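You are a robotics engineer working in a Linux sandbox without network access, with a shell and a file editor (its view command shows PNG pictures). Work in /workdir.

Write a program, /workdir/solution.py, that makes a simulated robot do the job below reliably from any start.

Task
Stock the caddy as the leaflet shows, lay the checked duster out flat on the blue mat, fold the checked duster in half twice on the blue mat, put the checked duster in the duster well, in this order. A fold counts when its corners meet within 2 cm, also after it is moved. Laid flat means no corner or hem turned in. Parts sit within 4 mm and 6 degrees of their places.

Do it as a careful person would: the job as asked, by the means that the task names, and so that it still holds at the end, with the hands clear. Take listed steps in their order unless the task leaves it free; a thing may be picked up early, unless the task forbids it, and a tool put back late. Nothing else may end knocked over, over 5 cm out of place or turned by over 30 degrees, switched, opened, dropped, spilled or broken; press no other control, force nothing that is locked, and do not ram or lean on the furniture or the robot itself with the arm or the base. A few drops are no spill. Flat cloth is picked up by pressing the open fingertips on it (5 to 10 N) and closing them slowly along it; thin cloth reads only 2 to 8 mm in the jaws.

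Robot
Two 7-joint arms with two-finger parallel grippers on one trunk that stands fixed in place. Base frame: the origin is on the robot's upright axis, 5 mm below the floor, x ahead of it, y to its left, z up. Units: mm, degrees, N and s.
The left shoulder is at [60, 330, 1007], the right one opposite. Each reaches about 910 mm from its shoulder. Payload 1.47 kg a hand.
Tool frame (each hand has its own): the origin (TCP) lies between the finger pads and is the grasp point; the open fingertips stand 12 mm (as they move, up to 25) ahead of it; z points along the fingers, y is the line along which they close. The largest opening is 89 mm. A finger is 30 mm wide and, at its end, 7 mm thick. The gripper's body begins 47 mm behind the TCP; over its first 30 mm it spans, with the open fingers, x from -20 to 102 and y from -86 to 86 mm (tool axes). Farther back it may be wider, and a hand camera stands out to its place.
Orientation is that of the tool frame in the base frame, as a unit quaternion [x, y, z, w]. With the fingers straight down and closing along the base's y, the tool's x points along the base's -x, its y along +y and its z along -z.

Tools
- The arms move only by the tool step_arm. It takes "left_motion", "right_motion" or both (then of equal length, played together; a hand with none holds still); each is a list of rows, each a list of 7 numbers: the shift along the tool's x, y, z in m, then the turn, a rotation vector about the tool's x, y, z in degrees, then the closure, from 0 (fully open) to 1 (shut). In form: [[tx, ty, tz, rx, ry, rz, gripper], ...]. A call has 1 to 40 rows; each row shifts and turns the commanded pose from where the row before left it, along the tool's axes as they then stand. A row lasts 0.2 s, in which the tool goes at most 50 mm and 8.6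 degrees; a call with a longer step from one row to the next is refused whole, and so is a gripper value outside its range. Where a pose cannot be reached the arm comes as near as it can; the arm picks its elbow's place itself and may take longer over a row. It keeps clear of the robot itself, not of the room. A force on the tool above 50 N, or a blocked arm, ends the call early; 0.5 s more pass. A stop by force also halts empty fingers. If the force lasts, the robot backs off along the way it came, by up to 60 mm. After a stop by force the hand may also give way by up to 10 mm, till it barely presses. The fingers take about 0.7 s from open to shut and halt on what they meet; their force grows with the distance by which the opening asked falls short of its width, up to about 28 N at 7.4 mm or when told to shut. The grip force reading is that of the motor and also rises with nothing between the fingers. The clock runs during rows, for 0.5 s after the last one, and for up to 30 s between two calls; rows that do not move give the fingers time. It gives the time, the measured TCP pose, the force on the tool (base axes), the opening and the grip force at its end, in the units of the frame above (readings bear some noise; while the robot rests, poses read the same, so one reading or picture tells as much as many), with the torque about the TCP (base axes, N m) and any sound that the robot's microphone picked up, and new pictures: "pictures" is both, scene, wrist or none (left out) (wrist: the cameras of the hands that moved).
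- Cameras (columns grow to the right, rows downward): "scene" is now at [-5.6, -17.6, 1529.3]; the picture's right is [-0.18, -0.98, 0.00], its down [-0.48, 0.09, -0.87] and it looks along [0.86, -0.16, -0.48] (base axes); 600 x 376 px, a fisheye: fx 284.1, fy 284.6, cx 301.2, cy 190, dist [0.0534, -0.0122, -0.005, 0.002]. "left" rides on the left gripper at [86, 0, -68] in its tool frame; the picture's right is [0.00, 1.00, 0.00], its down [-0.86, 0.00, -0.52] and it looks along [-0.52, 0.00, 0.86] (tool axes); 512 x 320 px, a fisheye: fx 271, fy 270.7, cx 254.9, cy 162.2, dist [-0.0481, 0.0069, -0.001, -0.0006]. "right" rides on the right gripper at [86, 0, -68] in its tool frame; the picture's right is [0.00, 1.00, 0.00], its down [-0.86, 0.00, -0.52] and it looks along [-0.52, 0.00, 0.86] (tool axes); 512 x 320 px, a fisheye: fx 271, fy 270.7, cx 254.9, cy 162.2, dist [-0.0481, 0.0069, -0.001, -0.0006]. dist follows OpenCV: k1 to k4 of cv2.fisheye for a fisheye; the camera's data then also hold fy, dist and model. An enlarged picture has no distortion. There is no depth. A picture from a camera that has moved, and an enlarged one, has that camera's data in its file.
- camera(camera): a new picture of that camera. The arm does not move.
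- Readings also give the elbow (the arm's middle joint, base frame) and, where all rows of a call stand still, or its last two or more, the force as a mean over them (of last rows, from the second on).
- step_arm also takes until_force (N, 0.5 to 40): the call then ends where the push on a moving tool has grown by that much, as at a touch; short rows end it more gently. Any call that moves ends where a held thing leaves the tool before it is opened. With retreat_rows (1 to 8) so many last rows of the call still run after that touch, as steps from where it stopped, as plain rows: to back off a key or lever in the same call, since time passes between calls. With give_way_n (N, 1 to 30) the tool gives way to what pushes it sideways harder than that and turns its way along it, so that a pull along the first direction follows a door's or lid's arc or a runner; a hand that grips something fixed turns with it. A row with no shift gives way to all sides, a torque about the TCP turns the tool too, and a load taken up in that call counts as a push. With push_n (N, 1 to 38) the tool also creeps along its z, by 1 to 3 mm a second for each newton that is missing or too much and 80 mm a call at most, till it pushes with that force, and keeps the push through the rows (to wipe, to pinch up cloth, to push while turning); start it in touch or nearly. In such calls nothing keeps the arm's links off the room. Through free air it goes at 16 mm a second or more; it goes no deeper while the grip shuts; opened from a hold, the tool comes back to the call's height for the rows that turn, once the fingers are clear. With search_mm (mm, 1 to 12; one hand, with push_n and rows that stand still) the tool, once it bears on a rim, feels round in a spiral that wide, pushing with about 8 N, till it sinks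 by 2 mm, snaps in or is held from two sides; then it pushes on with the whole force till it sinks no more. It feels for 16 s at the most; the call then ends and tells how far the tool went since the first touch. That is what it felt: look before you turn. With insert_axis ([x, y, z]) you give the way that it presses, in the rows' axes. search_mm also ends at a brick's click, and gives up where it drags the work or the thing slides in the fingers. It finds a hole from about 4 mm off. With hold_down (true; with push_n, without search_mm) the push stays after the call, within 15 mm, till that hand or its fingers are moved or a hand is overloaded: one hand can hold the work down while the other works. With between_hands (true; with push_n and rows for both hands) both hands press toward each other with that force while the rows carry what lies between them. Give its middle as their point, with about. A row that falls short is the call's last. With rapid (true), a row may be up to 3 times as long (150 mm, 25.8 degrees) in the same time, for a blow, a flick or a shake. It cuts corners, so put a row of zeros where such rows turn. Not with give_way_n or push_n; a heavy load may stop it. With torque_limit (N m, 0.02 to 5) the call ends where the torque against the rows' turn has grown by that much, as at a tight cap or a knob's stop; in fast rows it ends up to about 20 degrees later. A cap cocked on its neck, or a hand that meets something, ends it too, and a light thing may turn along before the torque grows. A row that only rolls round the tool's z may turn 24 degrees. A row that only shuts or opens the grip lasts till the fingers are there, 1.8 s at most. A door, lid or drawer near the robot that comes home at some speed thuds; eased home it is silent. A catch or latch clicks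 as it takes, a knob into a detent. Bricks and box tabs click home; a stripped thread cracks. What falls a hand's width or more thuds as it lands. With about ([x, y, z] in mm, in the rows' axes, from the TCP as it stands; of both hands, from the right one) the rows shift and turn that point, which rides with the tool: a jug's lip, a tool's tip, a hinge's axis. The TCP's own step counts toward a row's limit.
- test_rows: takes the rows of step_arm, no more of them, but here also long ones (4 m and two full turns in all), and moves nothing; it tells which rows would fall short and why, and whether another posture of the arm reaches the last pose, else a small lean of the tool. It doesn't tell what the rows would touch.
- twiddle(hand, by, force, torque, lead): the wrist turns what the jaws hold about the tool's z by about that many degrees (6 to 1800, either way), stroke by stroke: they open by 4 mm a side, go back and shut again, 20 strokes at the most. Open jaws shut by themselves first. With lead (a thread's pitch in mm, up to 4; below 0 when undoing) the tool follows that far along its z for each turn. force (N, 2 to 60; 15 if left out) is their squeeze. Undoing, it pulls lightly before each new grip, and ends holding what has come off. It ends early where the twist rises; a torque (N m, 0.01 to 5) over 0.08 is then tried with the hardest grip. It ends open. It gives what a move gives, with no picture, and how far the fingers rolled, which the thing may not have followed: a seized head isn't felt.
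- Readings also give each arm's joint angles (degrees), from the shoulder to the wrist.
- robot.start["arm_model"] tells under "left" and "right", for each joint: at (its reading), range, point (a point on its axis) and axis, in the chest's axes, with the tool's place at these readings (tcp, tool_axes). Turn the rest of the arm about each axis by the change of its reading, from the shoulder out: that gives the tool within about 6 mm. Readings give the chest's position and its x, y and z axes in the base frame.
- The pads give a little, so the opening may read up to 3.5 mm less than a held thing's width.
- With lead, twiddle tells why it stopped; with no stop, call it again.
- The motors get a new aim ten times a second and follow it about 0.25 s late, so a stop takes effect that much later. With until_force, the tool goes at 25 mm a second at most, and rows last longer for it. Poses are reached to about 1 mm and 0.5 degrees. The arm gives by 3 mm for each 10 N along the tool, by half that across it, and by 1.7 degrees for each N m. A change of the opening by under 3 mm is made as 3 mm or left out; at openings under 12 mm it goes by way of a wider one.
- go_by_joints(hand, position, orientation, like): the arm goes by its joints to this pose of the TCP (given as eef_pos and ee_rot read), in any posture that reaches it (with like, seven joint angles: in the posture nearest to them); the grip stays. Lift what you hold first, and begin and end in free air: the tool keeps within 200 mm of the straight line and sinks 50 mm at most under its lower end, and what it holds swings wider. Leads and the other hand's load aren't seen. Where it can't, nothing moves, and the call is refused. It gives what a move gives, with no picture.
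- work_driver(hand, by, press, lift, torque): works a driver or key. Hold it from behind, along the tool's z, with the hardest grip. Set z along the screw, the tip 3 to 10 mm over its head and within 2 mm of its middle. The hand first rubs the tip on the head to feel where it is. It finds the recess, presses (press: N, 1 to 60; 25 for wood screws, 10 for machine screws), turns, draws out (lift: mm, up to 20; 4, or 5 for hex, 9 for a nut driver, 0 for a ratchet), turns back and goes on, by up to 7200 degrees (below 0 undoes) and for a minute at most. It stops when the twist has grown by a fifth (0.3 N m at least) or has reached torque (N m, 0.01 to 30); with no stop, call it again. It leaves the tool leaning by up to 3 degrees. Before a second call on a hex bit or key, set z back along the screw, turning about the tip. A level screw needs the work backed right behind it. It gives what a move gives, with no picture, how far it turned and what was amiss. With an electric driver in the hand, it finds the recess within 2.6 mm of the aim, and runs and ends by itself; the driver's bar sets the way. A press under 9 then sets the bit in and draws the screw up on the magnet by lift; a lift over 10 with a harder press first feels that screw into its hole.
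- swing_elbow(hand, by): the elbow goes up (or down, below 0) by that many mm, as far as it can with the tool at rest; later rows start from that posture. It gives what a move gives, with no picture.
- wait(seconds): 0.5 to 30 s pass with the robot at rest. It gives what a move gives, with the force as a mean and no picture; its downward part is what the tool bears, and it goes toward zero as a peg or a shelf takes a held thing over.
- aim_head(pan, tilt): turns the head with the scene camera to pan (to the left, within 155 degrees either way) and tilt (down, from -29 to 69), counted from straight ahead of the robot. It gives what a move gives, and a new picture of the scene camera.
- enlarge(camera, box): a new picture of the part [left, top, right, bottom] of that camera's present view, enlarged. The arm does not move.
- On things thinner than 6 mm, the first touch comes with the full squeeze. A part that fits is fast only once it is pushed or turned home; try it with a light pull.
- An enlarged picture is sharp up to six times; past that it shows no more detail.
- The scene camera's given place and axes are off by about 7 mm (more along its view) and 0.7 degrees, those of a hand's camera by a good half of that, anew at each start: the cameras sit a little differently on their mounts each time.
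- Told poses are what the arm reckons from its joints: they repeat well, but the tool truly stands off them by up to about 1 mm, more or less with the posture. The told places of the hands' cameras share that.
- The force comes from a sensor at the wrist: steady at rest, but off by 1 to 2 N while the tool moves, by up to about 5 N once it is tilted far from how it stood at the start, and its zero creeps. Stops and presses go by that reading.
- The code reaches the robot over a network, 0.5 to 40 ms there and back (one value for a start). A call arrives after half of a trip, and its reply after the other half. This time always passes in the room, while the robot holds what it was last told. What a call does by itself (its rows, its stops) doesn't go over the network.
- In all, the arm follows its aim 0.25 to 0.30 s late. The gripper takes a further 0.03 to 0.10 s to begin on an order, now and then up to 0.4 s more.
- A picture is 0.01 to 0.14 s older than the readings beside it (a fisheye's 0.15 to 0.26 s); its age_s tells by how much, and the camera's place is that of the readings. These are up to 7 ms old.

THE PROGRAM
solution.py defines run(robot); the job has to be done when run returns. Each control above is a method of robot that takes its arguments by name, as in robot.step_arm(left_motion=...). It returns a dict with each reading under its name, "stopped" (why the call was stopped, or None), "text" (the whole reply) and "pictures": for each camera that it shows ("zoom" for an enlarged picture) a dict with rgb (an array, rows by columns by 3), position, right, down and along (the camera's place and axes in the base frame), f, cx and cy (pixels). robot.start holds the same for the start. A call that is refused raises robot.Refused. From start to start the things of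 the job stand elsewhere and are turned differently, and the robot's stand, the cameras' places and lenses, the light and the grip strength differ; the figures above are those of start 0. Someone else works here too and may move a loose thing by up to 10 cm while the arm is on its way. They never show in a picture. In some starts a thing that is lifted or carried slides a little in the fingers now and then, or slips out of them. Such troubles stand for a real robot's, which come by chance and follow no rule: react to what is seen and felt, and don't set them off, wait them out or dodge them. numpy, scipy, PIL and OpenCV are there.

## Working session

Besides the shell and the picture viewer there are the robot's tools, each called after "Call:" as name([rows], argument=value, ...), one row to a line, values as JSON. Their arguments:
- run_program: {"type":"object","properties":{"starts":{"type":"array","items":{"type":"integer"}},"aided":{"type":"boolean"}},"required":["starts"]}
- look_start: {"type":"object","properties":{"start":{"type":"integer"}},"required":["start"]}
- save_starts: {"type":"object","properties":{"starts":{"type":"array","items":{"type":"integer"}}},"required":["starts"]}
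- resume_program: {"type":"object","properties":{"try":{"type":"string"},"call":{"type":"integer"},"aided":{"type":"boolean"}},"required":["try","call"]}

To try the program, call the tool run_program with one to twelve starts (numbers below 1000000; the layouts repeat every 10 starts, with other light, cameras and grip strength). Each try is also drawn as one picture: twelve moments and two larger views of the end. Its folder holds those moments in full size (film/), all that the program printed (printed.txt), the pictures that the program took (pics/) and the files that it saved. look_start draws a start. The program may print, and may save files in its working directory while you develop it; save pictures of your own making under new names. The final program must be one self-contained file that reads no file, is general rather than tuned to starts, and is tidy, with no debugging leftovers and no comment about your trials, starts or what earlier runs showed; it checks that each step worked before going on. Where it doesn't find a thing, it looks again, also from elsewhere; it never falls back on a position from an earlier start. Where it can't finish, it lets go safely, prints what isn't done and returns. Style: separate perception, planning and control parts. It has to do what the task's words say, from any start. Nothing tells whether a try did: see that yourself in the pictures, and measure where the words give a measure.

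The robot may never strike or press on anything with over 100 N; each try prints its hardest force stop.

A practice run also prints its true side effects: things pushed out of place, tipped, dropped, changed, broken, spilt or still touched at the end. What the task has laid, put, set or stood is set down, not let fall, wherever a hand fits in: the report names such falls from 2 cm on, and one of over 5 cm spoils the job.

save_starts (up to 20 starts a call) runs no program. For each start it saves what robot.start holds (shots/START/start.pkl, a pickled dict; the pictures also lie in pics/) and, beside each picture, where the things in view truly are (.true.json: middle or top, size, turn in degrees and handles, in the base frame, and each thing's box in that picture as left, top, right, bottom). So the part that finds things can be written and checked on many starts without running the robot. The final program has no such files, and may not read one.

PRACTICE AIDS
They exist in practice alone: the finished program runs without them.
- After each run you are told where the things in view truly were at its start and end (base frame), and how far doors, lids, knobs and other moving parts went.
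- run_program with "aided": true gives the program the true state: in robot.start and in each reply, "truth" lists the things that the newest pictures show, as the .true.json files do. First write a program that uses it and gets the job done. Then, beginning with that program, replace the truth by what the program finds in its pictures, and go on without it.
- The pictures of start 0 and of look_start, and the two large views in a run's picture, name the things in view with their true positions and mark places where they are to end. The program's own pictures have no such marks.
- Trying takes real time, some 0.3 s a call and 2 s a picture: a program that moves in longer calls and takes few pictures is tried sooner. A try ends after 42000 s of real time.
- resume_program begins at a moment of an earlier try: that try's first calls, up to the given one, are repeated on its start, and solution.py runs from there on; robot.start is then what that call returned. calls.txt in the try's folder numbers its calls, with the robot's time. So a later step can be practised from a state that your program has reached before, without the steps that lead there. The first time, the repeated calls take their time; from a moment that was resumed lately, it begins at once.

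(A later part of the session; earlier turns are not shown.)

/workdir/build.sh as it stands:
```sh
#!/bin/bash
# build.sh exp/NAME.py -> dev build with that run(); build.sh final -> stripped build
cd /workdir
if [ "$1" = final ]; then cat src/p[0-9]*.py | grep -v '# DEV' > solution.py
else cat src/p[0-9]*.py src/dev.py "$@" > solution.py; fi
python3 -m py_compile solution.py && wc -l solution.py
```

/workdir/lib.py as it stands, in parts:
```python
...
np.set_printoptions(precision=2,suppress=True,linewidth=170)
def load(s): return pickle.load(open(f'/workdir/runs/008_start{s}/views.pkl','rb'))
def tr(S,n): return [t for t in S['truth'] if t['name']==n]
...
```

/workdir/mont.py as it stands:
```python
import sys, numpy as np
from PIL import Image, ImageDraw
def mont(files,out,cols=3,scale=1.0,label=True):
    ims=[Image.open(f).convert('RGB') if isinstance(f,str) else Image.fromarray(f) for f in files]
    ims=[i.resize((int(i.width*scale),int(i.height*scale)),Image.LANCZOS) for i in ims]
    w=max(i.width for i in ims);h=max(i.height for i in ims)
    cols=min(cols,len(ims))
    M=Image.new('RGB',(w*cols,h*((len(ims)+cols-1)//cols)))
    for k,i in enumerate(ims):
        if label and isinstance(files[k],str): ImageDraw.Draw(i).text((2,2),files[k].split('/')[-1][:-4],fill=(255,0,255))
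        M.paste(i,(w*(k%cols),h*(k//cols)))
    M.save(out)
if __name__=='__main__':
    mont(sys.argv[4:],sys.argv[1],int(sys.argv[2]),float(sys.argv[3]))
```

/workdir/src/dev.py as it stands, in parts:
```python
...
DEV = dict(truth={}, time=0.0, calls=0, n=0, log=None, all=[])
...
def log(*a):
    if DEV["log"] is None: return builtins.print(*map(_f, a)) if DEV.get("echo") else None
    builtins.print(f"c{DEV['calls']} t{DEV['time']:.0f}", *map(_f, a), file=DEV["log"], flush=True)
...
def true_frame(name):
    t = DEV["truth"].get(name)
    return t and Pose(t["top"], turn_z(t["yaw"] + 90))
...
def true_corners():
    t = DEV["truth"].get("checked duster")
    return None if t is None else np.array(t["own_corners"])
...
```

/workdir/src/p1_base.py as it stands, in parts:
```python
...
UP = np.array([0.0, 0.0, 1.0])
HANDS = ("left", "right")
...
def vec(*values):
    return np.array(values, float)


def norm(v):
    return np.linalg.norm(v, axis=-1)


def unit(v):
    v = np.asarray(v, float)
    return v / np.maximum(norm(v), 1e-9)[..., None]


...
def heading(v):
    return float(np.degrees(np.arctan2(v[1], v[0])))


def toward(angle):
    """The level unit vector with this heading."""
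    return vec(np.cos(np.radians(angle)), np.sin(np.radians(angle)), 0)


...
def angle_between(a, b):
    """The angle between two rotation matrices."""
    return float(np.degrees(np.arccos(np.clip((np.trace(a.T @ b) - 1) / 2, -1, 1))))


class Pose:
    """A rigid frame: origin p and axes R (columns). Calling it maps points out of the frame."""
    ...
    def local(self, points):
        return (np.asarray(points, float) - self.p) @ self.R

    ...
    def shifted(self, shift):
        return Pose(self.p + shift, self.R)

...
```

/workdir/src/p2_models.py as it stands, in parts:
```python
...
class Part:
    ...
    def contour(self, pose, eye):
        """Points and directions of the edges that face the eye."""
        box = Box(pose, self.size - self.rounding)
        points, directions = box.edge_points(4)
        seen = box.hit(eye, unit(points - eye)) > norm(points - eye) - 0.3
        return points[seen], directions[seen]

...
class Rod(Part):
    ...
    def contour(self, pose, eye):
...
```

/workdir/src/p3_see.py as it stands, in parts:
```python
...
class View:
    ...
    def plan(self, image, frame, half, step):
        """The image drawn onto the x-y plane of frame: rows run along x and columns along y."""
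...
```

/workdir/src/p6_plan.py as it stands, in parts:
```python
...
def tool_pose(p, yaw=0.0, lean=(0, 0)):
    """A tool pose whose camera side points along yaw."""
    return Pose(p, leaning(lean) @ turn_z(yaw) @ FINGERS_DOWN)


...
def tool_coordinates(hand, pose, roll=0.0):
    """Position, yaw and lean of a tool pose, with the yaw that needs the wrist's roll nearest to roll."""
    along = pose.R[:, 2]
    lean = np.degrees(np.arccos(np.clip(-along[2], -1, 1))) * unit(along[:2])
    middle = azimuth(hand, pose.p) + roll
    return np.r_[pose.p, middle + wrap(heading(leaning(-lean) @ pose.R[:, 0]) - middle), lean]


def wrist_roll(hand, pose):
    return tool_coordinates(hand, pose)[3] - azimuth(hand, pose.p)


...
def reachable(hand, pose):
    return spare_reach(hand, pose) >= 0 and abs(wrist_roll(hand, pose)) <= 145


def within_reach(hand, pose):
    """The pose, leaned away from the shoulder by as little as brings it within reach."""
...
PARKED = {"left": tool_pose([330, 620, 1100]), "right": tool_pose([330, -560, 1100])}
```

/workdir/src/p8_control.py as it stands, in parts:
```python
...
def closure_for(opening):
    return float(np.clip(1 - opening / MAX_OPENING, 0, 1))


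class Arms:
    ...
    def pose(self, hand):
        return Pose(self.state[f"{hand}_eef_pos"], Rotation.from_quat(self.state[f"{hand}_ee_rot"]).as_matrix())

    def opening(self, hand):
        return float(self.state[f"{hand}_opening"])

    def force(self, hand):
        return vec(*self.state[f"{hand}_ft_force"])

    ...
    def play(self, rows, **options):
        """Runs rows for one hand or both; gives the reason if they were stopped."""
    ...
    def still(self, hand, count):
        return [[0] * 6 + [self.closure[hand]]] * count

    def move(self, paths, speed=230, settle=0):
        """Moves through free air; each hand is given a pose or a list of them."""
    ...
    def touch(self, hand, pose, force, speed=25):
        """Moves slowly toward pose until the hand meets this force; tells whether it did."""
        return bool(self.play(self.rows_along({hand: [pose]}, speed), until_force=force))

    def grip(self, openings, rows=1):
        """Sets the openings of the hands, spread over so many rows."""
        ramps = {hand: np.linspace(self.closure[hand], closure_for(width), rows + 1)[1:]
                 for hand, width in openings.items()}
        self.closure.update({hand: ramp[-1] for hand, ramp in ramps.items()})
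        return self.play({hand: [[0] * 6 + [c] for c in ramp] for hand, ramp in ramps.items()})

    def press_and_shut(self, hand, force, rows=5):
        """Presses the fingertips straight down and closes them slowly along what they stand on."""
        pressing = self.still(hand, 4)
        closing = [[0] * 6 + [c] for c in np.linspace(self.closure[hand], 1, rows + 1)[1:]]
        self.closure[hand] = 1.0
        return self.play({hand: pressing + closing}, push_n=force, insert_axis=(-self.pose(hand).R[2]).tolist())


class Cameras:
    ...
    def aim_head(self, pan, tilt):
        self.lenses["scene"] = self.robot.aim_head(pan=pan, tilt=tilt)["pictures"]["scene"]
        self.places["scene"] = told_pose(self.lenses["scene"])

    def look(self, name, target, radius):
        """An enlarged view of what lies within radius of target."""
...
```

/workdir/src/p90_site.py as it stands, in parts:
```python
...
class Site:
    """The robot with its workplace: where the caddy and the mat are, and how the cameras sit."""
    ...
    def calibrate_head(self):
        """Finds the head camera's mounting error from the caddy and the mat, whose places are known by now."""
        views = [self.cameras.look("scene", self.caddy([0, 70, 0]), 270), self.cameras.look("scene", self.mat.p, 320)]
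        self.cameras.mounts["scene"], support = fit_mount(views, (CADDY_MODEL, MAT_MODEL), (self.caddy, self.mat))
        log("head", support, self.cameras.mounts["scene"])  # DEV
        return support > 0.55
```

View /workdir/tmp/a.png

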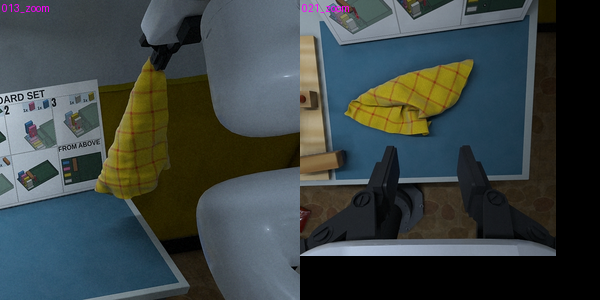

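```bash
cd /workdir && cat > exp/cl.py <<'EOF'

HALF = vec(260, 330)
def plan_img(site, view):
    return view.plan(view.rgb, site.mat, HALF, 1.0)
def cloth_mask(site, view):
    P = cv2.GaussianBlur(plan_img(site, view), (0, 0), 1)
    m = ((P[..., 0] - P[..., 2]) > 0.22 * (P[..., 0] + P[..., 2]) + 2).astype(np.uint8)
    m[:65] = 0; m[455:] = 0; m[:, 575:] = 0; m[:, :80] = 0
    cs = cv2.findContours(m, cv2.RETR_EXTERNAL, cv2.CHAIN_APPROX_NONE)[0]
    c = max(cs, key=cv2.contourArea)[:, 0, ::-1] - HALF
    return site.mat(np.c_[c, np.zeros(len(c))])
def snap(site, cam, tag, target=None, radius=300):
    DEV["tag"] = tag
    v = site.cameras.look(cam, site.mat.p if target is None else target, radius)
    t = DEV["truth"].get("checked duster")
    log("snap", v.number, tag, site.mat.local(true_corners()).round().tolist(), t["lies_open"], t["top_z"] - site.mat.p[2])
    return v
def tip_pose(point, yaw, lean):
    R = tool_pose(point, yaw, lean).R
    return Pose(point - R @ [-13 * np.clip(R[2, 0] / 0.17, -1, 1), 0, 25], R)
def pinch_pose(hand, point, closing):
    best = None
    for d in range(-90, 91, 10):
        for yaw in (closing + d + 90, closing + d - 90):
            for tilt in range(-45, 46, 5):
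                p = tip_pose(point, yaw, tilt * toward(yaw))
                cost = abs(d) + abs(tilt) * 1.5 + 0.1 * abs(wrist_roll(hand, p))
                if reachable(hand, p) and (best is None or cost < best[0]): best = cost, p
    return best and best[1]
def pinch(site, hand, pose, opening=35, force=7):
    A = site.arms
    A.closure[hand] = closure_for(opening)
    A.move({hand: [pose.shifted(90 * UP), pose.shifted(10 * UP)]})
    A.touch(hand, pose.shifted(-8 * UP), 3, speed=12)
    z0 = A.pose(hand).p[2] - pose.p[2]; f0 = A.force(hand)
    A.press_and_shut(hand, force)
    z1 = A.pose(hand).p[2] - pose.p[2]; f1 = A.force(hand)
    A.move({hand: pose.shifted(20 * UP)}, speed=60)
    log("pinch", hand, tool_coordinates(hand, pose), z0, f0, z1, f1, "op", A.opening(hand), A.state[hand + "_grip_force"])
    return A.opening(hand) > 0.7
def at(site, hand, xyz, yaw=0, lean=(0, 0)):
    return within_reach(hand, site.mat * tool_pose(xyz, yaw, lean))
def inward(contour, p, r=35):
    k = norm(contour - p).argmin(); n = len(contour)
    return unit(unit(contour[(k + r) % n] - contour[k]) + unit(contour[k - r] - contour[k]))
def release(site, hands, opening=30):
    A = site.arms
    A.grip({h: opening for h in hands})
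    A.move({h: A.pose(h).shifted(80 * UP) for h in hands}, speed=120)
def quick_site(robot):
    """truth-based site (dev)"""
    site = DEV["site"] = Site(robot); site.cameras.aim_head(8, 48)
    site.caddy, site.mat = true_frame("duster well"), true_frame("blue mat")
    return site
EOF
cat > exp/e2.py <<'EOF'
@guarded
def run(robot):
    site = quick_site(robot); A = site.arms; M = site.mat
    A.move(PARKED); site.calibrate_head()
    v = snap(site, "scene", "heap"); K = true_corners(); C = cloth_mask(site, v)
    d = unit((C.mean(0) - K[1]) * [1, 1, 0]); p = K[1] + 22 * d; p[2] = M.p[2]
    pinch(site, "right", pinch_pose("right", p, heading(d)), 45)
    A.move({"right": [A.pose("right").shifted(200 * UP), at(site, "right", (-80, 190, 450))]}, speed=160)
    snap(site, "scene", "hang", M([-80, 190, 220]))
    A.move({"right": [at(site, "right", (-80, 130, 390)), at(site, "right", (-80, -120, 170)), at(site, "right", (-80, -210, 60))]}, speed=130)
    v = snap(site, "scene", "tail"); C = cloth_mask(site, v)
    tip = C[M.local(C)[:, 1].argmax()]; d = inward(C, tip)
    pinch(site, "left", pinch_pose("left", tip + 22 * d, heading(d)), 45)
    A.move({"left": at(site, "left", (0, 190, 290)), "right": at(site, "right", (0, -130, 290))}, speed=130, settle=3)
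    snap(site, "scene", "two", M([0, 0, 150]))
    f0 = A.force("right") - A.force("left")
    for y in range(-138, -220, -8):
        A.move({"right": at(site, "right", (0, y, 290))}, speed=40, settle=2)
        f = (A.force("right") - A.force("left") - f0) / 2
        log(y, f, A.force("right"), A.opening("left"), A.opening("right"))
        if f[1] > 2: break
    snap(site, "scene", "taut", M([0, 0, 150]))
    y += 8
    A.move({h: [at(site, h, (x, yy, z)) for x, z in ((110, 270), (70, 230), (-110, 60), (-150, 35))] for h, yy in (("left", 190), ("right", y))}, speed=110)
    release(site, HANDS)
    A.move({"left": PARKED["left"], "right": at(site, "right", (-60, 0, 270), 0, (25, 0))}, settle=2)
    snap(site, "right", "laid")
EOF
./build.sh exp/cl.py exp/e2.py
cat > show.py <<'EOF'
"""show.py run_glob scale tags... : montage of kept views (rows = runs)"""
import sys,glob,pickle,cv2,numpy as np
from mont import mont
pat,scale,tags=sys.argv[1],float(sys.argv[2]),sys.argv[3:]
cols=None
if tags and tags[0].startswith('cols='): cols=int(tags.pop(0)[5:])
rows=[]
for r in sorted(glob.glob('/workdir/runs/'+pat)):
    row=[]
    for f in sorted(glob.glob(r+'/v[0-9]*.pkl')):
        d=pickle.load(open(f,'rb')); n=int(f[-7:-4])
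        if (not tags and d['tag']) or d['tag'] in tags or str(n) in tags or any('-' in t and t[0].isdigit() and int(t.split('-')[0])<=n<=int(t.split('-')[1]) for t in tags):
            im=cv2.imdecode(d['picture']['rgb'],1); im=cv2.resize(im,(int(600*scale),)*2,interpolation=cv2.INTER_AREA)
            im=np.clip(im*min(2.0,200/np.percentile(im,98)),0,255).astype(np.uint8)
            cv2.putText(im,f"{r.split('start')[-1]}:{n} {d['tag']}",(2,12),0,.42,(255,0,255),1); row.append(im)
    if row: rows.append(row)
if cols: mont(sum(rows,[]),'/workdir/tmp/a.png',cols)
else:
    n=max(map(len,rows)); mont(sum([r+[r[0]*0]*(n-len(r)) for r in rows],[]),'/workdir/tmp/a.png',n)
EOF
```

```text
1128 solution.py
```

Call:
run_program(starts=[3,5,6,7], aided=true)

```text
start 3: the program ran to its end; ended at 43 s after 18 calls; force stops 0; side effects: chalk cloth is still touched; picture: runs/011_start3/film.png
truly, at the start (base frame, mm): chalk carton middle [529.0, 475.0, 798.0], turned -88.0 degrees; chalk carton middle [532.0, 387.0, 798.0], turned -88.0 degrees; chalk carton middle [534.0, 299.0, 798.0], turned -88.0 degrees; chalk carton middle [537.0, 211.0, 798.0], turned -88.0 degrees; board rubber middle [542.0, 24.0, 774.0], turned 115.0 degrees; chalk holder middle [695.0, 46.0, 808.0], turned -88.0 degrees; checked duster middle [754.0, -223.0, 763.0], its own corners [[735.0, -167.0, 745.0], [668.0, -229.0, 761.0], [812.0, -297.0, 745.0], [815.0, -184.0, 745.0]], 24% lying open; blue mat top [691.0, -228.0, 745.0], turned -88.0 degrees; duster well top [711.0, 202.0, 761.0], turned -88.0 degrees; caddy kit board middle [660.0, 271.0, 762.0], turned -88.0 degrees; blackboard caddy middle [708.0, 273.0, 773.0], turned -88.0 degrees
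truly, at the end (base frame, mm): chalk carton middle [529.0, 475.0, 798.0], turned -88.0 degrees; chalk carton middle [532.0, 387.0, 798.0], turned -88.0 degrees; chalk carton middle [534.0, 299.0, 798.0], turned -88.0 degrees; chalk carton middle [537.0, 211.0, 798.0], turned -88.0 degrees; board rubber middle [542.0, 24.0, 774.0], turned 115.0 degrees; chalk holder middle [695.0, 46.0, 808.0], turned -88.0 degrees; checked duster middle [686.0, -199.0, 984.0], its own corners [[629.0, -182.0, 990.0], [677.0, -339.0, 1030.0], [618.0, -233.0, 846.0], [656.0, -56.0, 1017.0]], 29% lying open; blue mat top [691.0, -228.0, 745.0], turned -88.0 degrees; duster well top [711.0, 202.0, 761.0], turned -88.0 degrees; blackboard set leaflet middle [1020.0, -218.0, 877.0], turned -103.0 degrees; blackboard caddy middle [708.0, 273.0, 773.0], turned -88.0 degrees; caddy kit board middle [660.0, 271.0, 762.0], turned -88.0 degrees
EXC Trouble('the left hand fell short of its aim')

start 5: the program ran to its end; ended at 50 s after 18 calls; force stops 0; side effects: chalk cloth is still touched; picture: runs/011_start5/film.png
truly, at the start (base frame, mm): chalk carton middle [503.0, 570.0, 793.0], turned -85.0 degrees; chalk carton middle [510.0, 482.0, 793.0], turned -85.0 degrees; chalk carton middle [518.0, 395.0, 793.0], turned -85.0 degrees; chalk carton middle [525.0, 307.0, 793.0], turned -85.0 degrees; board rubber middle [534.0, 188.0, 768.0], turned 5.0 degrees; chalk holder middle [691.0, 150.0, 802.0], turned -85.0 degrees; checked duster middle [763.0, -131.0, 754.0], its own corners [[708.0, -100.0, 740.0], [682.0, -174.0, 755.0], [863.0, -171.0, 740.0], [773.0, -61.0, 740.0]], 29% lying open; blue mat top [700.0, -124.0, 739.0], turned -85.0 degrees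; duster well top [698.0, 306.0, 755.0], turned -85.0 degrees; caddy kit board middle [645.0, 373.0, 757.0], turned -85.0 degrees; blackboard caddy middle [693.0, 377.0, 768.0], turned -85.0 degrees
truly, at the end (base frame, mm): chalk carton middle [503.0, 570.0, 793.0], turned -85.0 degrees; chalk carton middle [510.0, 482.0, 793.0], turned -85.0 degrees; chalk carton middle [518.0, 395.0, 793.0], turned -85.0 degrees; chalk carton middle [525.0, 307.0, 793.0], turned -85.0 degrees; board rubber middle [534.0, 188.0, 768.0], turned 5.0 degrees; chalk holder middle [691.0, 150.0, 802.0], turned -85.0 degrees; checked duster middle [685.0, -86.0, 985.0], its own corners [[745.0, -164.0, 861.0], [721.0, -236.0, 1031.0], [734.0, 18.0, 1027.0], [679.0, 58.0, 995.0]], 26% lying open; blue mat top [700.0, -124.0, 739.0], turned -85.0 degrees; duster well top [698.0, 306.0, 755.0], turned -85.0 degrees; blackboard set leaflet middle [977.0, -27.0, 872.0], turned -90.0 degrees; blackboard caddy middle [693.0, 377.0, 768.0], turned -85.0 degrees; caddy kit board middle [645.0, 373.0, 757.0], turned -85.0 degrees
EXC Trouble('the left hand fell short of its aim')

start 6: the program ran to its end; ended at 61 s after 26 calls; force stops 0; side effects: none; picture: runs/011_start6/film.png
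truly, at the start (base frame, mm): chalk carton middle [547.0, 401.0, 787.0], turned -88.0 degrees; chalk carton middle [550.0, 313.0, 787.0], turned -88.0 degrees; chalk carton middle [553.0, 225.0, 787.0], turned -88.0 degrees; chalk carton middle [556.0, 137.0, 787.0], turned -88.0 degrees; board rubber middle [547.0, 33.0, 762.0], turned -35.0 degrees; chalk holder middle [715.0, -28.0, 796.0], turned -88.0 degrees; checked duster middle [699.0, -289.0, 749.0], its own corners [[682.0, -230.0, 734.0], [615.0, -273.0, 743.0], [727.0, -416.0, 734.0], [758.0, -246.0, 736.0]], 30% lying open; blue mat top [711.0, -302.0, 733.0], turned -88.0 degrees; duster well top [730.0, 128.0, 749.0], turned -88.0 degrees; caddy kit board middle [679.0, 197.0, 751.0], turned -88.0 degrees; blackboard caddy middle [727.0, 199.0, 762.0], turned -88.0 degrees
truly, at the end (base frame, mm): chalk carton middle [547.0, 401.0, 787.0], turned -88.0 degrees; chalk carton middle [550.0, 313.0, 787.0], turned -88.0 degrees; chalk carton middle [553.0, 225.0, 787.0], turned -88.0 degrees; chalk carton middle [556.0, 137.0, 787.0], turned -88.0 degrees; board rubber middle [547.0, 33.0, 762.0], turned -35.0 degrees; chalk holder middle [715.0, -28.0, 796.0], turned -88.0 degrees; checked duster middle [567.0, -268.0, 729.0], its own corners [[510.0, -257.0, 622.0], [588.0, -446.0, 745.0], [738.0, -287.0, 734.0], [519.0, -100.0, 737.0]], 59% lying open; blue mat top [711.0, -302.0, 733.0], turned -88.0 degrees; duster well top [730.0, 128.0, 749.0], turned -88.0 degrees; blackboard set leaflet middle [1014.0, -294.0, 866.0], turned -86.0 degrees

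start 7: the program ran to its end; ended at 58 s after 24 calls; force stops 0; side effects: none; picture: runs/011_start7/film.png
truly, at the start (base frame, mm): chalk carton middle [525.0, 593.0, 785.0], turned -86.0 degrees; chalk carton middle [531.0, 505.0, 785.0], turned -86.0 degrees; chalk carton middle [538.0, 418.0, 785.0], turned -86.0 degrees; chalk carton middle [557.0, 206.0, 785.0], turned 16.0 degrees; board rubber middle [623.0, 126.0, 758.0], turned 132.0 degrees; chalk holder middle [710.0, 172.0, 795.0], turned -86.0 degrees; checked duster middle [705.0, -111.0, 749.0], its own corners [[679.0, -59.0, 733.0], [618.0, -80.0, 740.0], [744.0, -180.0, 733.0], [738.0, -51.0, 739.0]], 26% lying open; blue mat top [719.0, -102.0, 732.0], turned -86.0 degrees; duster well top [719.0, 328.0, 748.0], turned -86.0 degrees; caddy kit board middle [665.0, 395.0, 749.0], turned -86.0 degrees
truly, at the end (base frame, mm): chalk carton middle [525.0, 593.0, 785.0], turned -86.0 degrees; chalk carton middle [531.0, 505.0, 785.0], turned -86.0 degrees; chalk carton middle [538.0, 418.0, 785.0], turned -86.0 degrees; chalk carton middle [557.0, 206.0, 785.0], turned 16.0 degrees; board rubber middle [624.0, 100.0, 750.0], turned 102.0 degrees; chalk holder middle [710.0, 172.0, 795.0], turned -86.0 degrees; checked duster middle [584.0, -70.0, 739.0], its own corners [[629.0, -38.0, 733.0], [594.0, -253.0, 740.0], [722.0, -98.0, 738.0], [524.0, 102.0, 736.0]], 47% lying open; blue mat top [719.0, -102.0, 732.0], turned -86.0 degrees; duster well top [719.0, 328.0, 748.0], turned -86.0 degrees; caddy kit board middle [665.0, 395.0, 749.0], turned -86.0 degrees; blackboard caddy middle [713.0, 399.0, 760.0], turned -86.0 degrees
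EXC Trouble('the right hand fell short of its aim')
```

```bash
cd /workdir; for s in runs/011*; do echo == $s; cut -c1-200 $s/log.txt; done; python3 show.py '011*' .5
```

```text
== runs/011_start3
c4 t6 head 0.93 [ 12.1   6.9 -11.7  -0.4  -0.3   0.1]
c5 t6 snap 3 heap [[46.00 59.00 0.00] [-23.00 -0.00 16.00] [119.00 -73.00 0.00] [125.00 40.00 0.00]] 0.24 61.00
c7 t13    stopped: stopped in row 7 (right hand): the force on the tool changed by as much as was asked; the commanded pose now lies on the row's line, as far along as t [[-0.1 -0.2  1.3]]
c9 t18    off right [ 690.  -229.2  790.    89.4    0.     0. ] 7.60 0.83 77.19 [32.90 50.50 -33.50 81.50 30.40 58.00 -96.90] 
c9 t18 pinch right [ 690.  -229.2  770.    89.4    0.     0. ] 0.30 [-0.1 -0.2  1.3] 2.10 [ 0.7 -0.6  8.1] op 3.20 7.50
c11 t23 snap 4 hang [[-62.00 190.00 282.00] [-97.00 192.00 443.00] [-109.00 215.00 226.00] [2.00 181.00 134.00]] 0.15 460.00
c13 t28 snap 5 tail [[-64.00 -99.00 11.00] [-97.00 -210.00 56.00] [-78.00 -43.00 0.00] [-3.00 7.00 0.00]] 0.33 66.00
c14 t33    off left [ 694.1 -235.4  781.9  -21.2   42.   -16.2] 6.66 0.59 2.46 [44.60 76.60 -3.50 42.00 -36.30 22.80 53.00] 
c15 t35    stopped: stopped in row 7 (left hand): the force on the tool changed by as much as was asked; the commanded pose now lies on the row's line, as far along as th [[-0.1  0.2  0.7]]
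c17 t39    off left [ 694.1 -235.4  791.9  -21.2   42.   -16.2] 10.03 1.25 3.85 [44.20 76.10 -2.80 43.00 -35.50 24.00 51.20] 
c17 t39 pinch left [ 694.1 -235.4  771.9  -21.2   42.   -16.2] 2.03 [-0.1  0.2  0.7] 2.73 [-1.3 -0.7  7.4] op 3.60 20.50
c18 t43    off left [ 684.4  -38.1 1035.     2.    13.8   -8.1] 17.96 2.37 7.20 [23.80 42.40 15.20 51.20 -9.80 70.00 37.20] 
c18 t43 Traceback (most recent call last):
  File "solution.py", line 1044, in run
    try: main(Spy(robot))
         ~~~~^^^^^^^^^^^^
  File "solution.py", line 1115, in run
    A.move({"left": at(site, "left", (0, 190, 290)), "right": at(site, "right", (0, -130, 290))}, speed=130, settle=3)
    ~~~~~~^^^^^^^^^^^^^^^^^^^^^^^^^^^^^^^^^^^^^^^^^^^^^^^^^^^^^^^^^^^^^^^^^^^^^^^^^^^^^^^^^^^^^^^^^^^^^^^^^^^^^^^^^^^^
  File "solution.py", line 892, in move
    raise Trouble(f"the {hand} hand fell short of its aim")
<run_path>.Trouble: the left hand fell short of its aim

== runs/011_start5
c4 t6 head 0.97 [ 5.2  1.3  2.  -0.7 -0.4  0. ]
c5 t6 snap 3 heap [[10.00 23.00 1.00] [-22.00 -48.00 16.00] [158.00 -61.00 1.00] [78.00 56.00 1.00]] 0.29 48.00
c7 t12    stopped: stopped in row 6 (right hand): the force on the tool changed by as much as was asked; the commanded pose now lies on the row's line, as far along as t [[0.3 0.  1.3]]
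c9 t21    off right [ 702.6 -166.4  784.   -69.8    0.     0. ] 6.09 0.27 52.37 [22.10 50.80 -11.50 74.10 10.50 56.20 78.70] 
c9 t21 pinch right [ 702.6 -166.4  764.   -69.8    0.     0. ] 1.10 [0.3 0.  1.3] 1.90 [-0.5  0.7  7.5] op 3.20 10.40
c11 t26 snap 4 hang [[-75.00 189.00 257.00] [-69.00 191.00 453.00] [-92.00 198.00 208.00] [-127.00 188.00 106.00]] 0.14 453.00
c13 t31 snap 5 tail [[-48.00 -151.00 10.00] [-69.00 -209.00 59.00] [-123.00 -41.00 3.00] [-116.00 46.00 2.00]] 0.34 66.00
c15 t37    stopped: stopped in row 7 (left hand): the force on the tool changed by as much as was asked; the commanded pose now lies on the row's line, as far along as th [[0.4 0.2 1.1]]
c17 t47    off left [ 571.  -111.1  784.   -20.2    0.     0. ] 6.40 0.49 40.46 [47.80 54.10 -11.20 68.00 10.40 59.40 15.50] 
c17 t47 pinch left [ 571.  -111.1  764.   -20.2    0.     0. ] 1.30 [0.4 0.2 1.1] 2.70 [ 0.4 -0.3  7.4] op 2.70 24.00
c18 t50    off left [ 683.4   65.3 1029.     5.     5.5   -2.3] 16.28 1.95 8.24 [32.00 42.10 -16.90 48.90 13.10 83.80 23.00] 
c18 t50 Traceback (most recent call last):
  File "solution.py", line 1044, in run
    try: main(Spy(robot))
         ~~~~^^^^^^^^^^^^
  File "solution.py", line 1115, in run
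    A.move({"left": at(site, "left", (0, 190, 290)), "right": at(site, "right", (0, -130, 290))}, speed=130, settle=3)
    ~~~~~~^^^^^^^^^^^^^^^^^^^^^^^^^^^^^^^^^^^^^^^^^^^^^^^^^^^^^^^^^^^^^^^^^^^^^^^^^^^^^^^^^^^^^^^^^^^^^^^^^^^^^^^^^^^^
  File "solution.py", line 892, in move
    raise Trouble(f"the {hand} hand fell short of its aim")
<run_path>.Trouble: the left hand fell short of its aim

== runs/011_start6
c4 t6 head 1.00 [ 3.1  1.8 -8.9  0.6 -1.4 -0. ]
c5 t6 snap 3 heap [[-26.00 73.00 1.00] [-95.00 32.00 10.00] [12.00 -114.00 1.00] [49.00 54.00 3.00]] 0.30 56.00
c6 t10    off right [ 635.8 -280.2  768.    71.     0.     0. ] 4.02 0.23 137.98 [36.30 42.70 -36.60 100.70 32.70 48.00 -86.70] 
c7 t12    stopped: stopped in row 6 (right hand): the force on the tool changed by as much as was asked; the commanded pose now lies on the row's line, as far along as t [[0.  0.2 1.3]]
c9 t21    off right [ 635.8 -280.2  778.    71.     0.     0. ] 4.82 0.45 137.72 [35.90 41.60 -36.20 100.40 31.50 49.00 -86.00] 
c9 t21 pinch right [ 635.8 -280.2  758.    71.     0.     0. ] 0.20 [0.  0.2 1.3] 1.70 [ 0.5 -0.4  6.2] op 3.90 6.40
c11 t25 snap 4 hang [[-44.00 193.00 251.00] [-79.00 191.00 431.00] [-58.00 189.00 218.00] [-23.00 199.00 94.00]] 0.13 457.00
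c13 t30 snap 5 tail [[-29.00 -67.00 2.00] [-80.00 -211.00 41.00] [-54.00 -56.00 2.00] [-15.00 61.00 6.00]] 0.29 64.00
c15 t38    stopped: stopped in row 5 (left hand): the force on the tool changed by as much as was asked; the commanded pose now lies on the row's line, as far along as th [[0.2 0.6 0.7]]
c17 t42    off left [ 671.1 -255.1  779.9  -20.6   42.1  -15.9] 8.94 0.19 3.46 [40.30 78.30 13.80 40.70 -60.90 29.30 63.80] 
c17 t42 pinch left [ 671.1 -255.1  759.9  -20.6   42.1  -15.9] 3.83 [0.2 0.6 0.7] 4.43 [ 0.1 -0.9  6.8] op 2.90 17.10
c18 t45    off left [ 704.4 -112.1 1023.     2.    21.4  -14.7] 3.28 0.20 1.43 [22.80 54.40 32.50 39.80 -30.00 64.90 45.80] 
c18 t45    off right [ 715.5 -431.9 1023.     2.     2.    -0.3] 3.07 0.63 5.37 [9.20 48.90 -44.00 44.50 32.40 93.50 -22.40] 
c19 t45 snap 6 two [[-24.00 17.00 162.00] [-0.00 -126.00 271.00] [-12.00 -18.00 84.00] [-16.00 212.00 255.00]] 0.23 294.00
c20 t47 -138 [-0.3  2.6 -0.1] [-0.6  6.7 -0.2] 3.10 3.60
c21 t47 snap 7 taut [[-29.00 9.00 172.00] [-2.00 -135.00 271.00] [-8.00 -21.00 90.00] [-18.00 209.00 255.00]] 0.24 294.00
c22 t52    off left [ 554.5 -117.4  768.     2.     0.     0. ] 3.36 1.02 49.15 [21.20 56.80 32.60 71.80 -31.30 59.30 59.90] 
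c24 t56    off left [ 554.7 -119.8  853.     2.4    0.1    0.3] 10.22 0.16 39.44 [21.30 50.70 33.70 69.40 -27.90 67.80 57.80] 
c24 t56    off right [ 568.9 -432.8  848.8    2.3    0.2    0.3] 9.95 1.47 188.68 [38.20 28.70 -55.40 114.40 29.20 51.80 -33.80] 
c25 t61    off left [ 330.  620. 1100.    0.    0.    0.] 3.77 0.26 172.94 [-37.90 -15.50 -7.50 110.40 -2.20 85.00 -44.90] 
c26 t61 snap 8 laid [[-199.00 52.00 -111.00] [-128.00 -140.00 12.00] [28.00 14.00 1.00] [-185.00 209.00 4.00]] 0.59 23.00
== runs/011_start7
c4 t6 head 0.92 [ 1.7 -4.6  1.4  0.1 -0.9  0.5]
c5 t6 snap 3 heap [[-37.00 46.00 1.00] [-99.00 29.00 8.00] [19.00 -80.00 1.00] [23.00 50.00 7.00]] 0.26 53.00
c6 t11    off right [638.5 -88.1 767.   68.5   0.    0. ] 3.87 0.32 88.93 [29.60 44.50 -8.60 87.30 8.00 48.90 -50.70] 
c7 t13    stopped: stopped in row 6 (right hand): the force on the tool changed by as much as was asked; the commanded pose now lies on the row's line, as far along as t [[0.2 0.1 1.4]]
c9 t17    off right [638.5 -88.1 777.   68.5   0.    0. ] 6.35 0.62 88.71 [29.30 44.00 -8.40 86.80 7.60 50.40 -50.20] 
c9 t17 pinch right [638.5 -88.1 757.   68.5   0.    0. ] 1.50 [0.2 0.1 1.4] 3.10 [ 0.7 -0.4  8.1] op 2.90 28.00
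c11 t22 snap 4 hang [[-98.00 154.00 189.00] [-78.00 195.00 437.00] [-52.00 208.00 211.00] [12.00 220.00 89.00]] 0.15 457.00
c13 t27 snap 5 tail [[-136.00 -37.00 1.00] [-81.00 -210.00 48.00] [-73.00 -23.00 6.00] [22.00 54.00 1.00]] 0.43 59.00
c15 t34    stopped: stopped in row 7 (left hand): the force on the tool changed by as much as was asked; the commanded pose now lies on the row's line, as far along as th [[-0.1  0.2  1.4]]
c17 t44    off left [713.2 -51.1 779.5 -12.1  14.7  -3.1] 8.81 0.60 17.87 [34.00 63.40 -4.70 56.00 -1.60 47.20 21.40] 
c17 t44 pinch left [713.2 -51.1 759.5 -12.1  14.7  -3.1] 1.49 [-0.1  0.2  1.4] 3.19 [ 1.2 -0.3  6.5] op 2.40 23.50
c18 t48    off left [ 705.7   87.5 1022.     4.     7.5   -2.8] 4.63 0.53 8.68 [23.30 42.70 -5.20 48.50 4.10 81.00 23.00] 
c18 t48    off right [ 728.1 -231.7 1022.     4.     4.     0.6] 5.17 0.54 3.95 [16.40 45.60 -18.30 43.70 13.70 88.30 -0.40] 
c19 t48 snap 6 two [[-58.00 69.00 141.00] [-1.00 -124.00 278.00] [-4.00 5.00 106.00] [0.00 193.00 250.00]] 0.30 298.00
c20 t50 -138 [-0.6  3.4  0.1] [-0.9  9.2  0. ] 2.40 2.90
c21 t50 snap 7 taut [[-53.00 61.00 146.00] [-0.00 -134.00 277.00] [-6.00 -5.00 112.00] [-1.00 192.00 250.00]] 0.29 299.00
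c24 t58    off left [559.5  72.1 852.2   3.9   0.7  -0.9] 12.45 1.66 149.88 [30.50 24.60 -4.40 105.30 1.70 50.40 29.70] 
c24 t58    off right [ 580.1 -233.8  849.5    5.     0.3    1. ] 15.37 2.19 180.48 [29.10 20.20 -21.50 113.60 9.10 47.70 -0.90] 
c24 t58 Traceback (most recent call last):
  File "solution.py", line 1044, in run
    try: main(Spy(robot))
         ~~~~^^^^^^^^^^^^
  File "solution.py", line 1126, in run
    release(site, HANDS)
    ~~~~~~~^^^^^^^^^^^^^
  File "solution.py", line 1096, in release
    A.move({h: A.pose(h).shifted(80 * UP) for h in hands}, speed=120)
    ~~~~~~^^^^^^^^^^^^^^^^^^^^^^^^^^^^^^^^^^^^^^^^^^^^^^^^^^^^^^^^^^^
  File "solution.py", line 892, in move
    raise Trouble(f"the {hand} hand fell short of its aim")
<run_path>.Trouble: the right hand fell short of its aim
```

View /workdir/tmp/a.png

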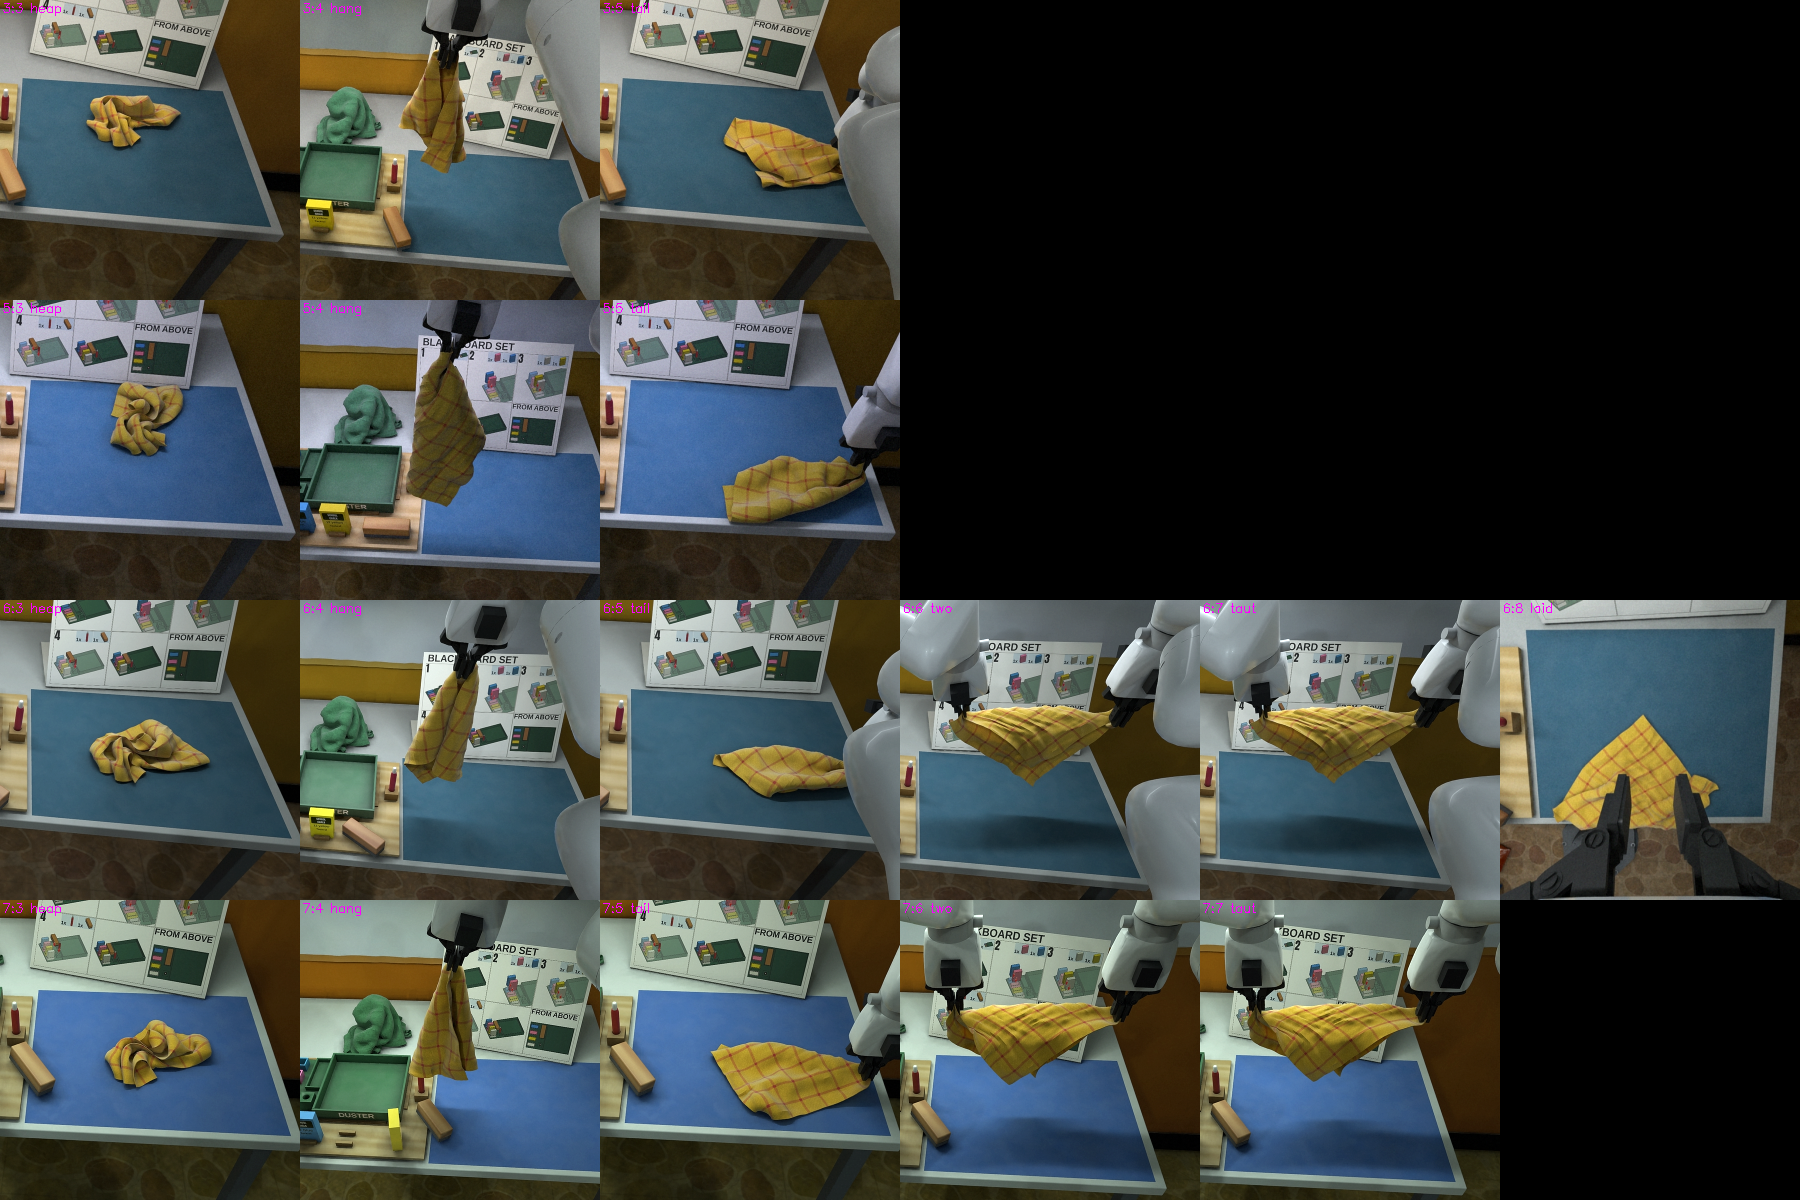

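```bash
cd /workdir && cat > exp/e3.py <<'EOF'
@guarded
def run(robot):
    site = quick_site(robot); A = site.arms; M = site.mat
    A.move(PARKED); site.calibrate_head()
    v = snap(site, "scene", "laid"); K = true_corners(); C = cloth_mask(site, v)
    d = inward(C, K[2]); pose = pinch_pose("right", K[2] + 25 * d, heading(d)); h = "right"
    def rep(n): log(n, A.pose(h).p - pose.p, angle_between(A.pose(h).R, pose.R), A.force(h), A.opening(h))
    A.closure[h] = closure_for(35)
    A.move({h: pose.shifted(90 * UP)}); rep("90")
    A.play({h: A.still(h, 2)}); rep("still")
    A.play({h: A.still(h, 4)}); rep("still")
    snap(site, h, "hover", K[2], 120)
    A.move({h: pose.shifted(10 * UP)}); rep("10")
    A.play({h: A.still(h, 2)}); rep("still")
    A.touch(h, pose.shifted(-8 * UP), 3, speed=12); rep("touch"); log(A.state["text"])
    snap(site, h, "touch", K[2], 70)
    A.press_and_shut(h, 7); rep("shut"); log(A.state["text"])
    snap(site, h, "shut", K[2], 70)
    A.move({h: pose.shifted(20 * UP)}, speed=60); rep("20")
    A.play({h: A.still(h, 2)}); rep("still")
    snap(site, h, "up", K[2], 70)
    A.move({h: pose.shifted(6 * UP)}, speed=60); rep("6")
    release(site, [h]); rep("rel")
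    snap(site, h, "rel", K[2], 100)
    A.play({h: A.still(h, 30)}); rep("still")
    snap(site, h, "rel2", K[2], 100)
EOF
./build.sh exp/cl.py exp/e3.py
```

```text
1127 solution.py
```

Call:
resume_program(try="011_start6", call=26, aided=true)

```text
start 6: the program ran to its end; ended at 89 s after 26 calls; force stops 0; side effects: none; picture: runs/012_start6/film.png
truly, at the start (base frame, mm): chalk carton middle [547.0, 401.0, 787.0], turned -88.0 degrees; chalk carton middle [550.0, 313.0, 787.0], turned -88.0 degrees; chalk carton middle [553.0, 225.0, 787.0], turned -88.0 degrees; chalk carton middle [556.0, 137.0, 787.0], turned -88.0 degrees; board rubber middle [547.0, 33.0, 762.0], turned -35.0 degrees; chalk holder middle [715.0, -28.0, 796.0], turned -88.0 degrees; checked duster middle [699.0, -289.0, 749.0], its own corners [[682.0, -230.0, 734.0], [615.0, -273.0, 743.0], [727.0, -416.0, 734.0], [758.0, -246.0, 736.0]], 30% lying open; blue mat top [711.0, -302.0, 733.0], turned -88.0 degrees; duster well top [730.0, 128.0, 749.0], turned -88.0 degrees; caddy kit board middle [679.0, 197.0, 751.0], turned -88.0 degrees; blackboard caddy middle [727.0, 199.0, 762.0], turned -88.0 degrees
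truly, at the end (base frame, mm): chalk carton middle [547.0, 401.0, 787.0], turned -88.0 degrees; chalk carton middle [550.0, 313.0, 787.0], turned -88.0 degrees; chalk carton middle [553.0, 225.0, 787.0], turned -88.0 degrees; chalk carton middle [556.0, 137.0, 787.0], turned -88.0 degrees; board rubber middle [547.0, 33.0, 762.0], turned -35.0 degrees; chalk holder middle [715.0, -28.0, 796.0], turned -88.0 degrees; checked duster middle [570.0, -268.0, 729.0], its own corners [[510.0, -256.0, 621.0], [587.0, -447.0, 745.0], [738.0, -290.0, 734.0], [525.0, -100.0, 737.0]], 60% lying open; blue mat top [711.0, -302.0, 733.0], turned -88.0 degrees; duster well top [730.0, 128.0, 749.0], turned -88.0 degrees; blackboard set leaflet middle [1014.0, -294.0, 866.0], turned -86.0 degrees
```

```bash
cd /workdir; grep -v '^left\|^right\|^chest\|^head\|^time' runs/012*/log.txt | cut -c1-400; python3 show.py '012*' .75 cols=4
```

```text
c6 t64 head 0.79 [ 3.3  1.3 -8.9  0.6 -1.4 -0. ]
c7 t64 snap 3 laid [[-199.00 52.00 -111.00] [-128.00 -140.00 12.00] [28.00 14.00 1.00] [-185.00 209.00 4.00]] 0.59 23.00
c8 t68 90 [ 1.  -1.2 92.4] 0.32 [ 0.3 -1.2  1. ] 35.10
c9 t69 still [ 0.6 -0.3 90.6] 0.18 [ 0.2 -0.4  0. ] 35.10
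c10 t70 still [ 0.6 -0.4 90.5] 0.18 [ 0.2 -0.5  0.1] 35.10
c11 t70 snap 4 hover [[-199.00 52.00 -111.00] [-128.00 -140.00 12.00] [28.00 14.00 1.00] [-185.00 209.00 4.00]] 0.59 23.00
c12 t71 10 [ 0.3  0.7 10.5] 0.18 [ 0.3 -0.6  0.6] 35.10
c13 t72 still [-0.1  0.4 10.3] 0.18 [ 0.1 -0.4  0.1] 35.10
c14 t74    stopped: stopped in row 7 (right hand): the force on the tool changed by as much as was asked; the commanded pose now lies on the row's line, as far along as t [[ 0.  -0.5  1. ]]
c14 t74 touch [0.5 0.4 0.9] 0.18 [ 0.  -0.5  1. ] 35.60
c14 t74 time: 74.1
stopped in row 7 (right hand): the force on the tool changed by as much as was asked; the commanded pose now lies on the row's line, as far along as the tool got
c15 t74 snap 5 touch [[-199.00 52.00 -111.00] [-128.00 -140.00 12.00] [28.00 14.00 1.00] [-185.00 209.00 4.00]] 0.59 23.00
c16 t78 shut [0.9 0.7 0.7] 0.50 [-0.8 -0.3  6.8] 1.30
c16 t78 time: 77.7
c17 t78 snap 6 shut [[-199.00 53.00 -111.00] [-129.00 -141.00 12.00] [12.00 17.00 1.00] [-179.00 208.00 4.00]] 0.59 26.00
c18 t79    off right [ 713.  -286.8  779.    89.7    0.     0. ] 4.88 0.53 61.26 [148.70 -67.50 -119.90 72.80 -57.60 71.30 -59.70] 
c18 t79 20 [-0.9 -1.  15.3] 0.53 [ 0.2 -0.5 -0.1] 1.30
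c19 t80 still [-0.8 -0.9 15.3] 0.53 [ 0.2 -0.4 -0.1] 1.30
c20 t80 snap 7 up [[-199.00 53.00 -112.00] [-129.00 -141.00 12.00] [11.00 6.00 7.00] [-179.00 208.00 4.00]] 0.59 25.00
c21 t80 6 [ 0.1 -0.3  6.6] 0.34 [ 0.2 -0.7  0.3] 1.30
c23 t83 rel [-0.7  0.4 86.7] 0.35 [ 0.1 -0.7  0. ] 30.40
c24 t83 snap 8 rel [[-199.00 53.00 -112.00] [-129.00 -141.00 12.00] [27.00 11.00 1.00] [-179.00 208.00 4.00]] 0.60 25.00
c25 t90 still [-0.5  0.2 86.4] 0.35 [ 0.2 -0.6 -0.1] 30.40
c26 t90 snap 9 rel2 [[-199.00 53.00 -112.00] [-129.00 -141.00 12.00] [27.00 11.00 1.00] [-179.00 208.00 4.00]] 0.60 25.00
```

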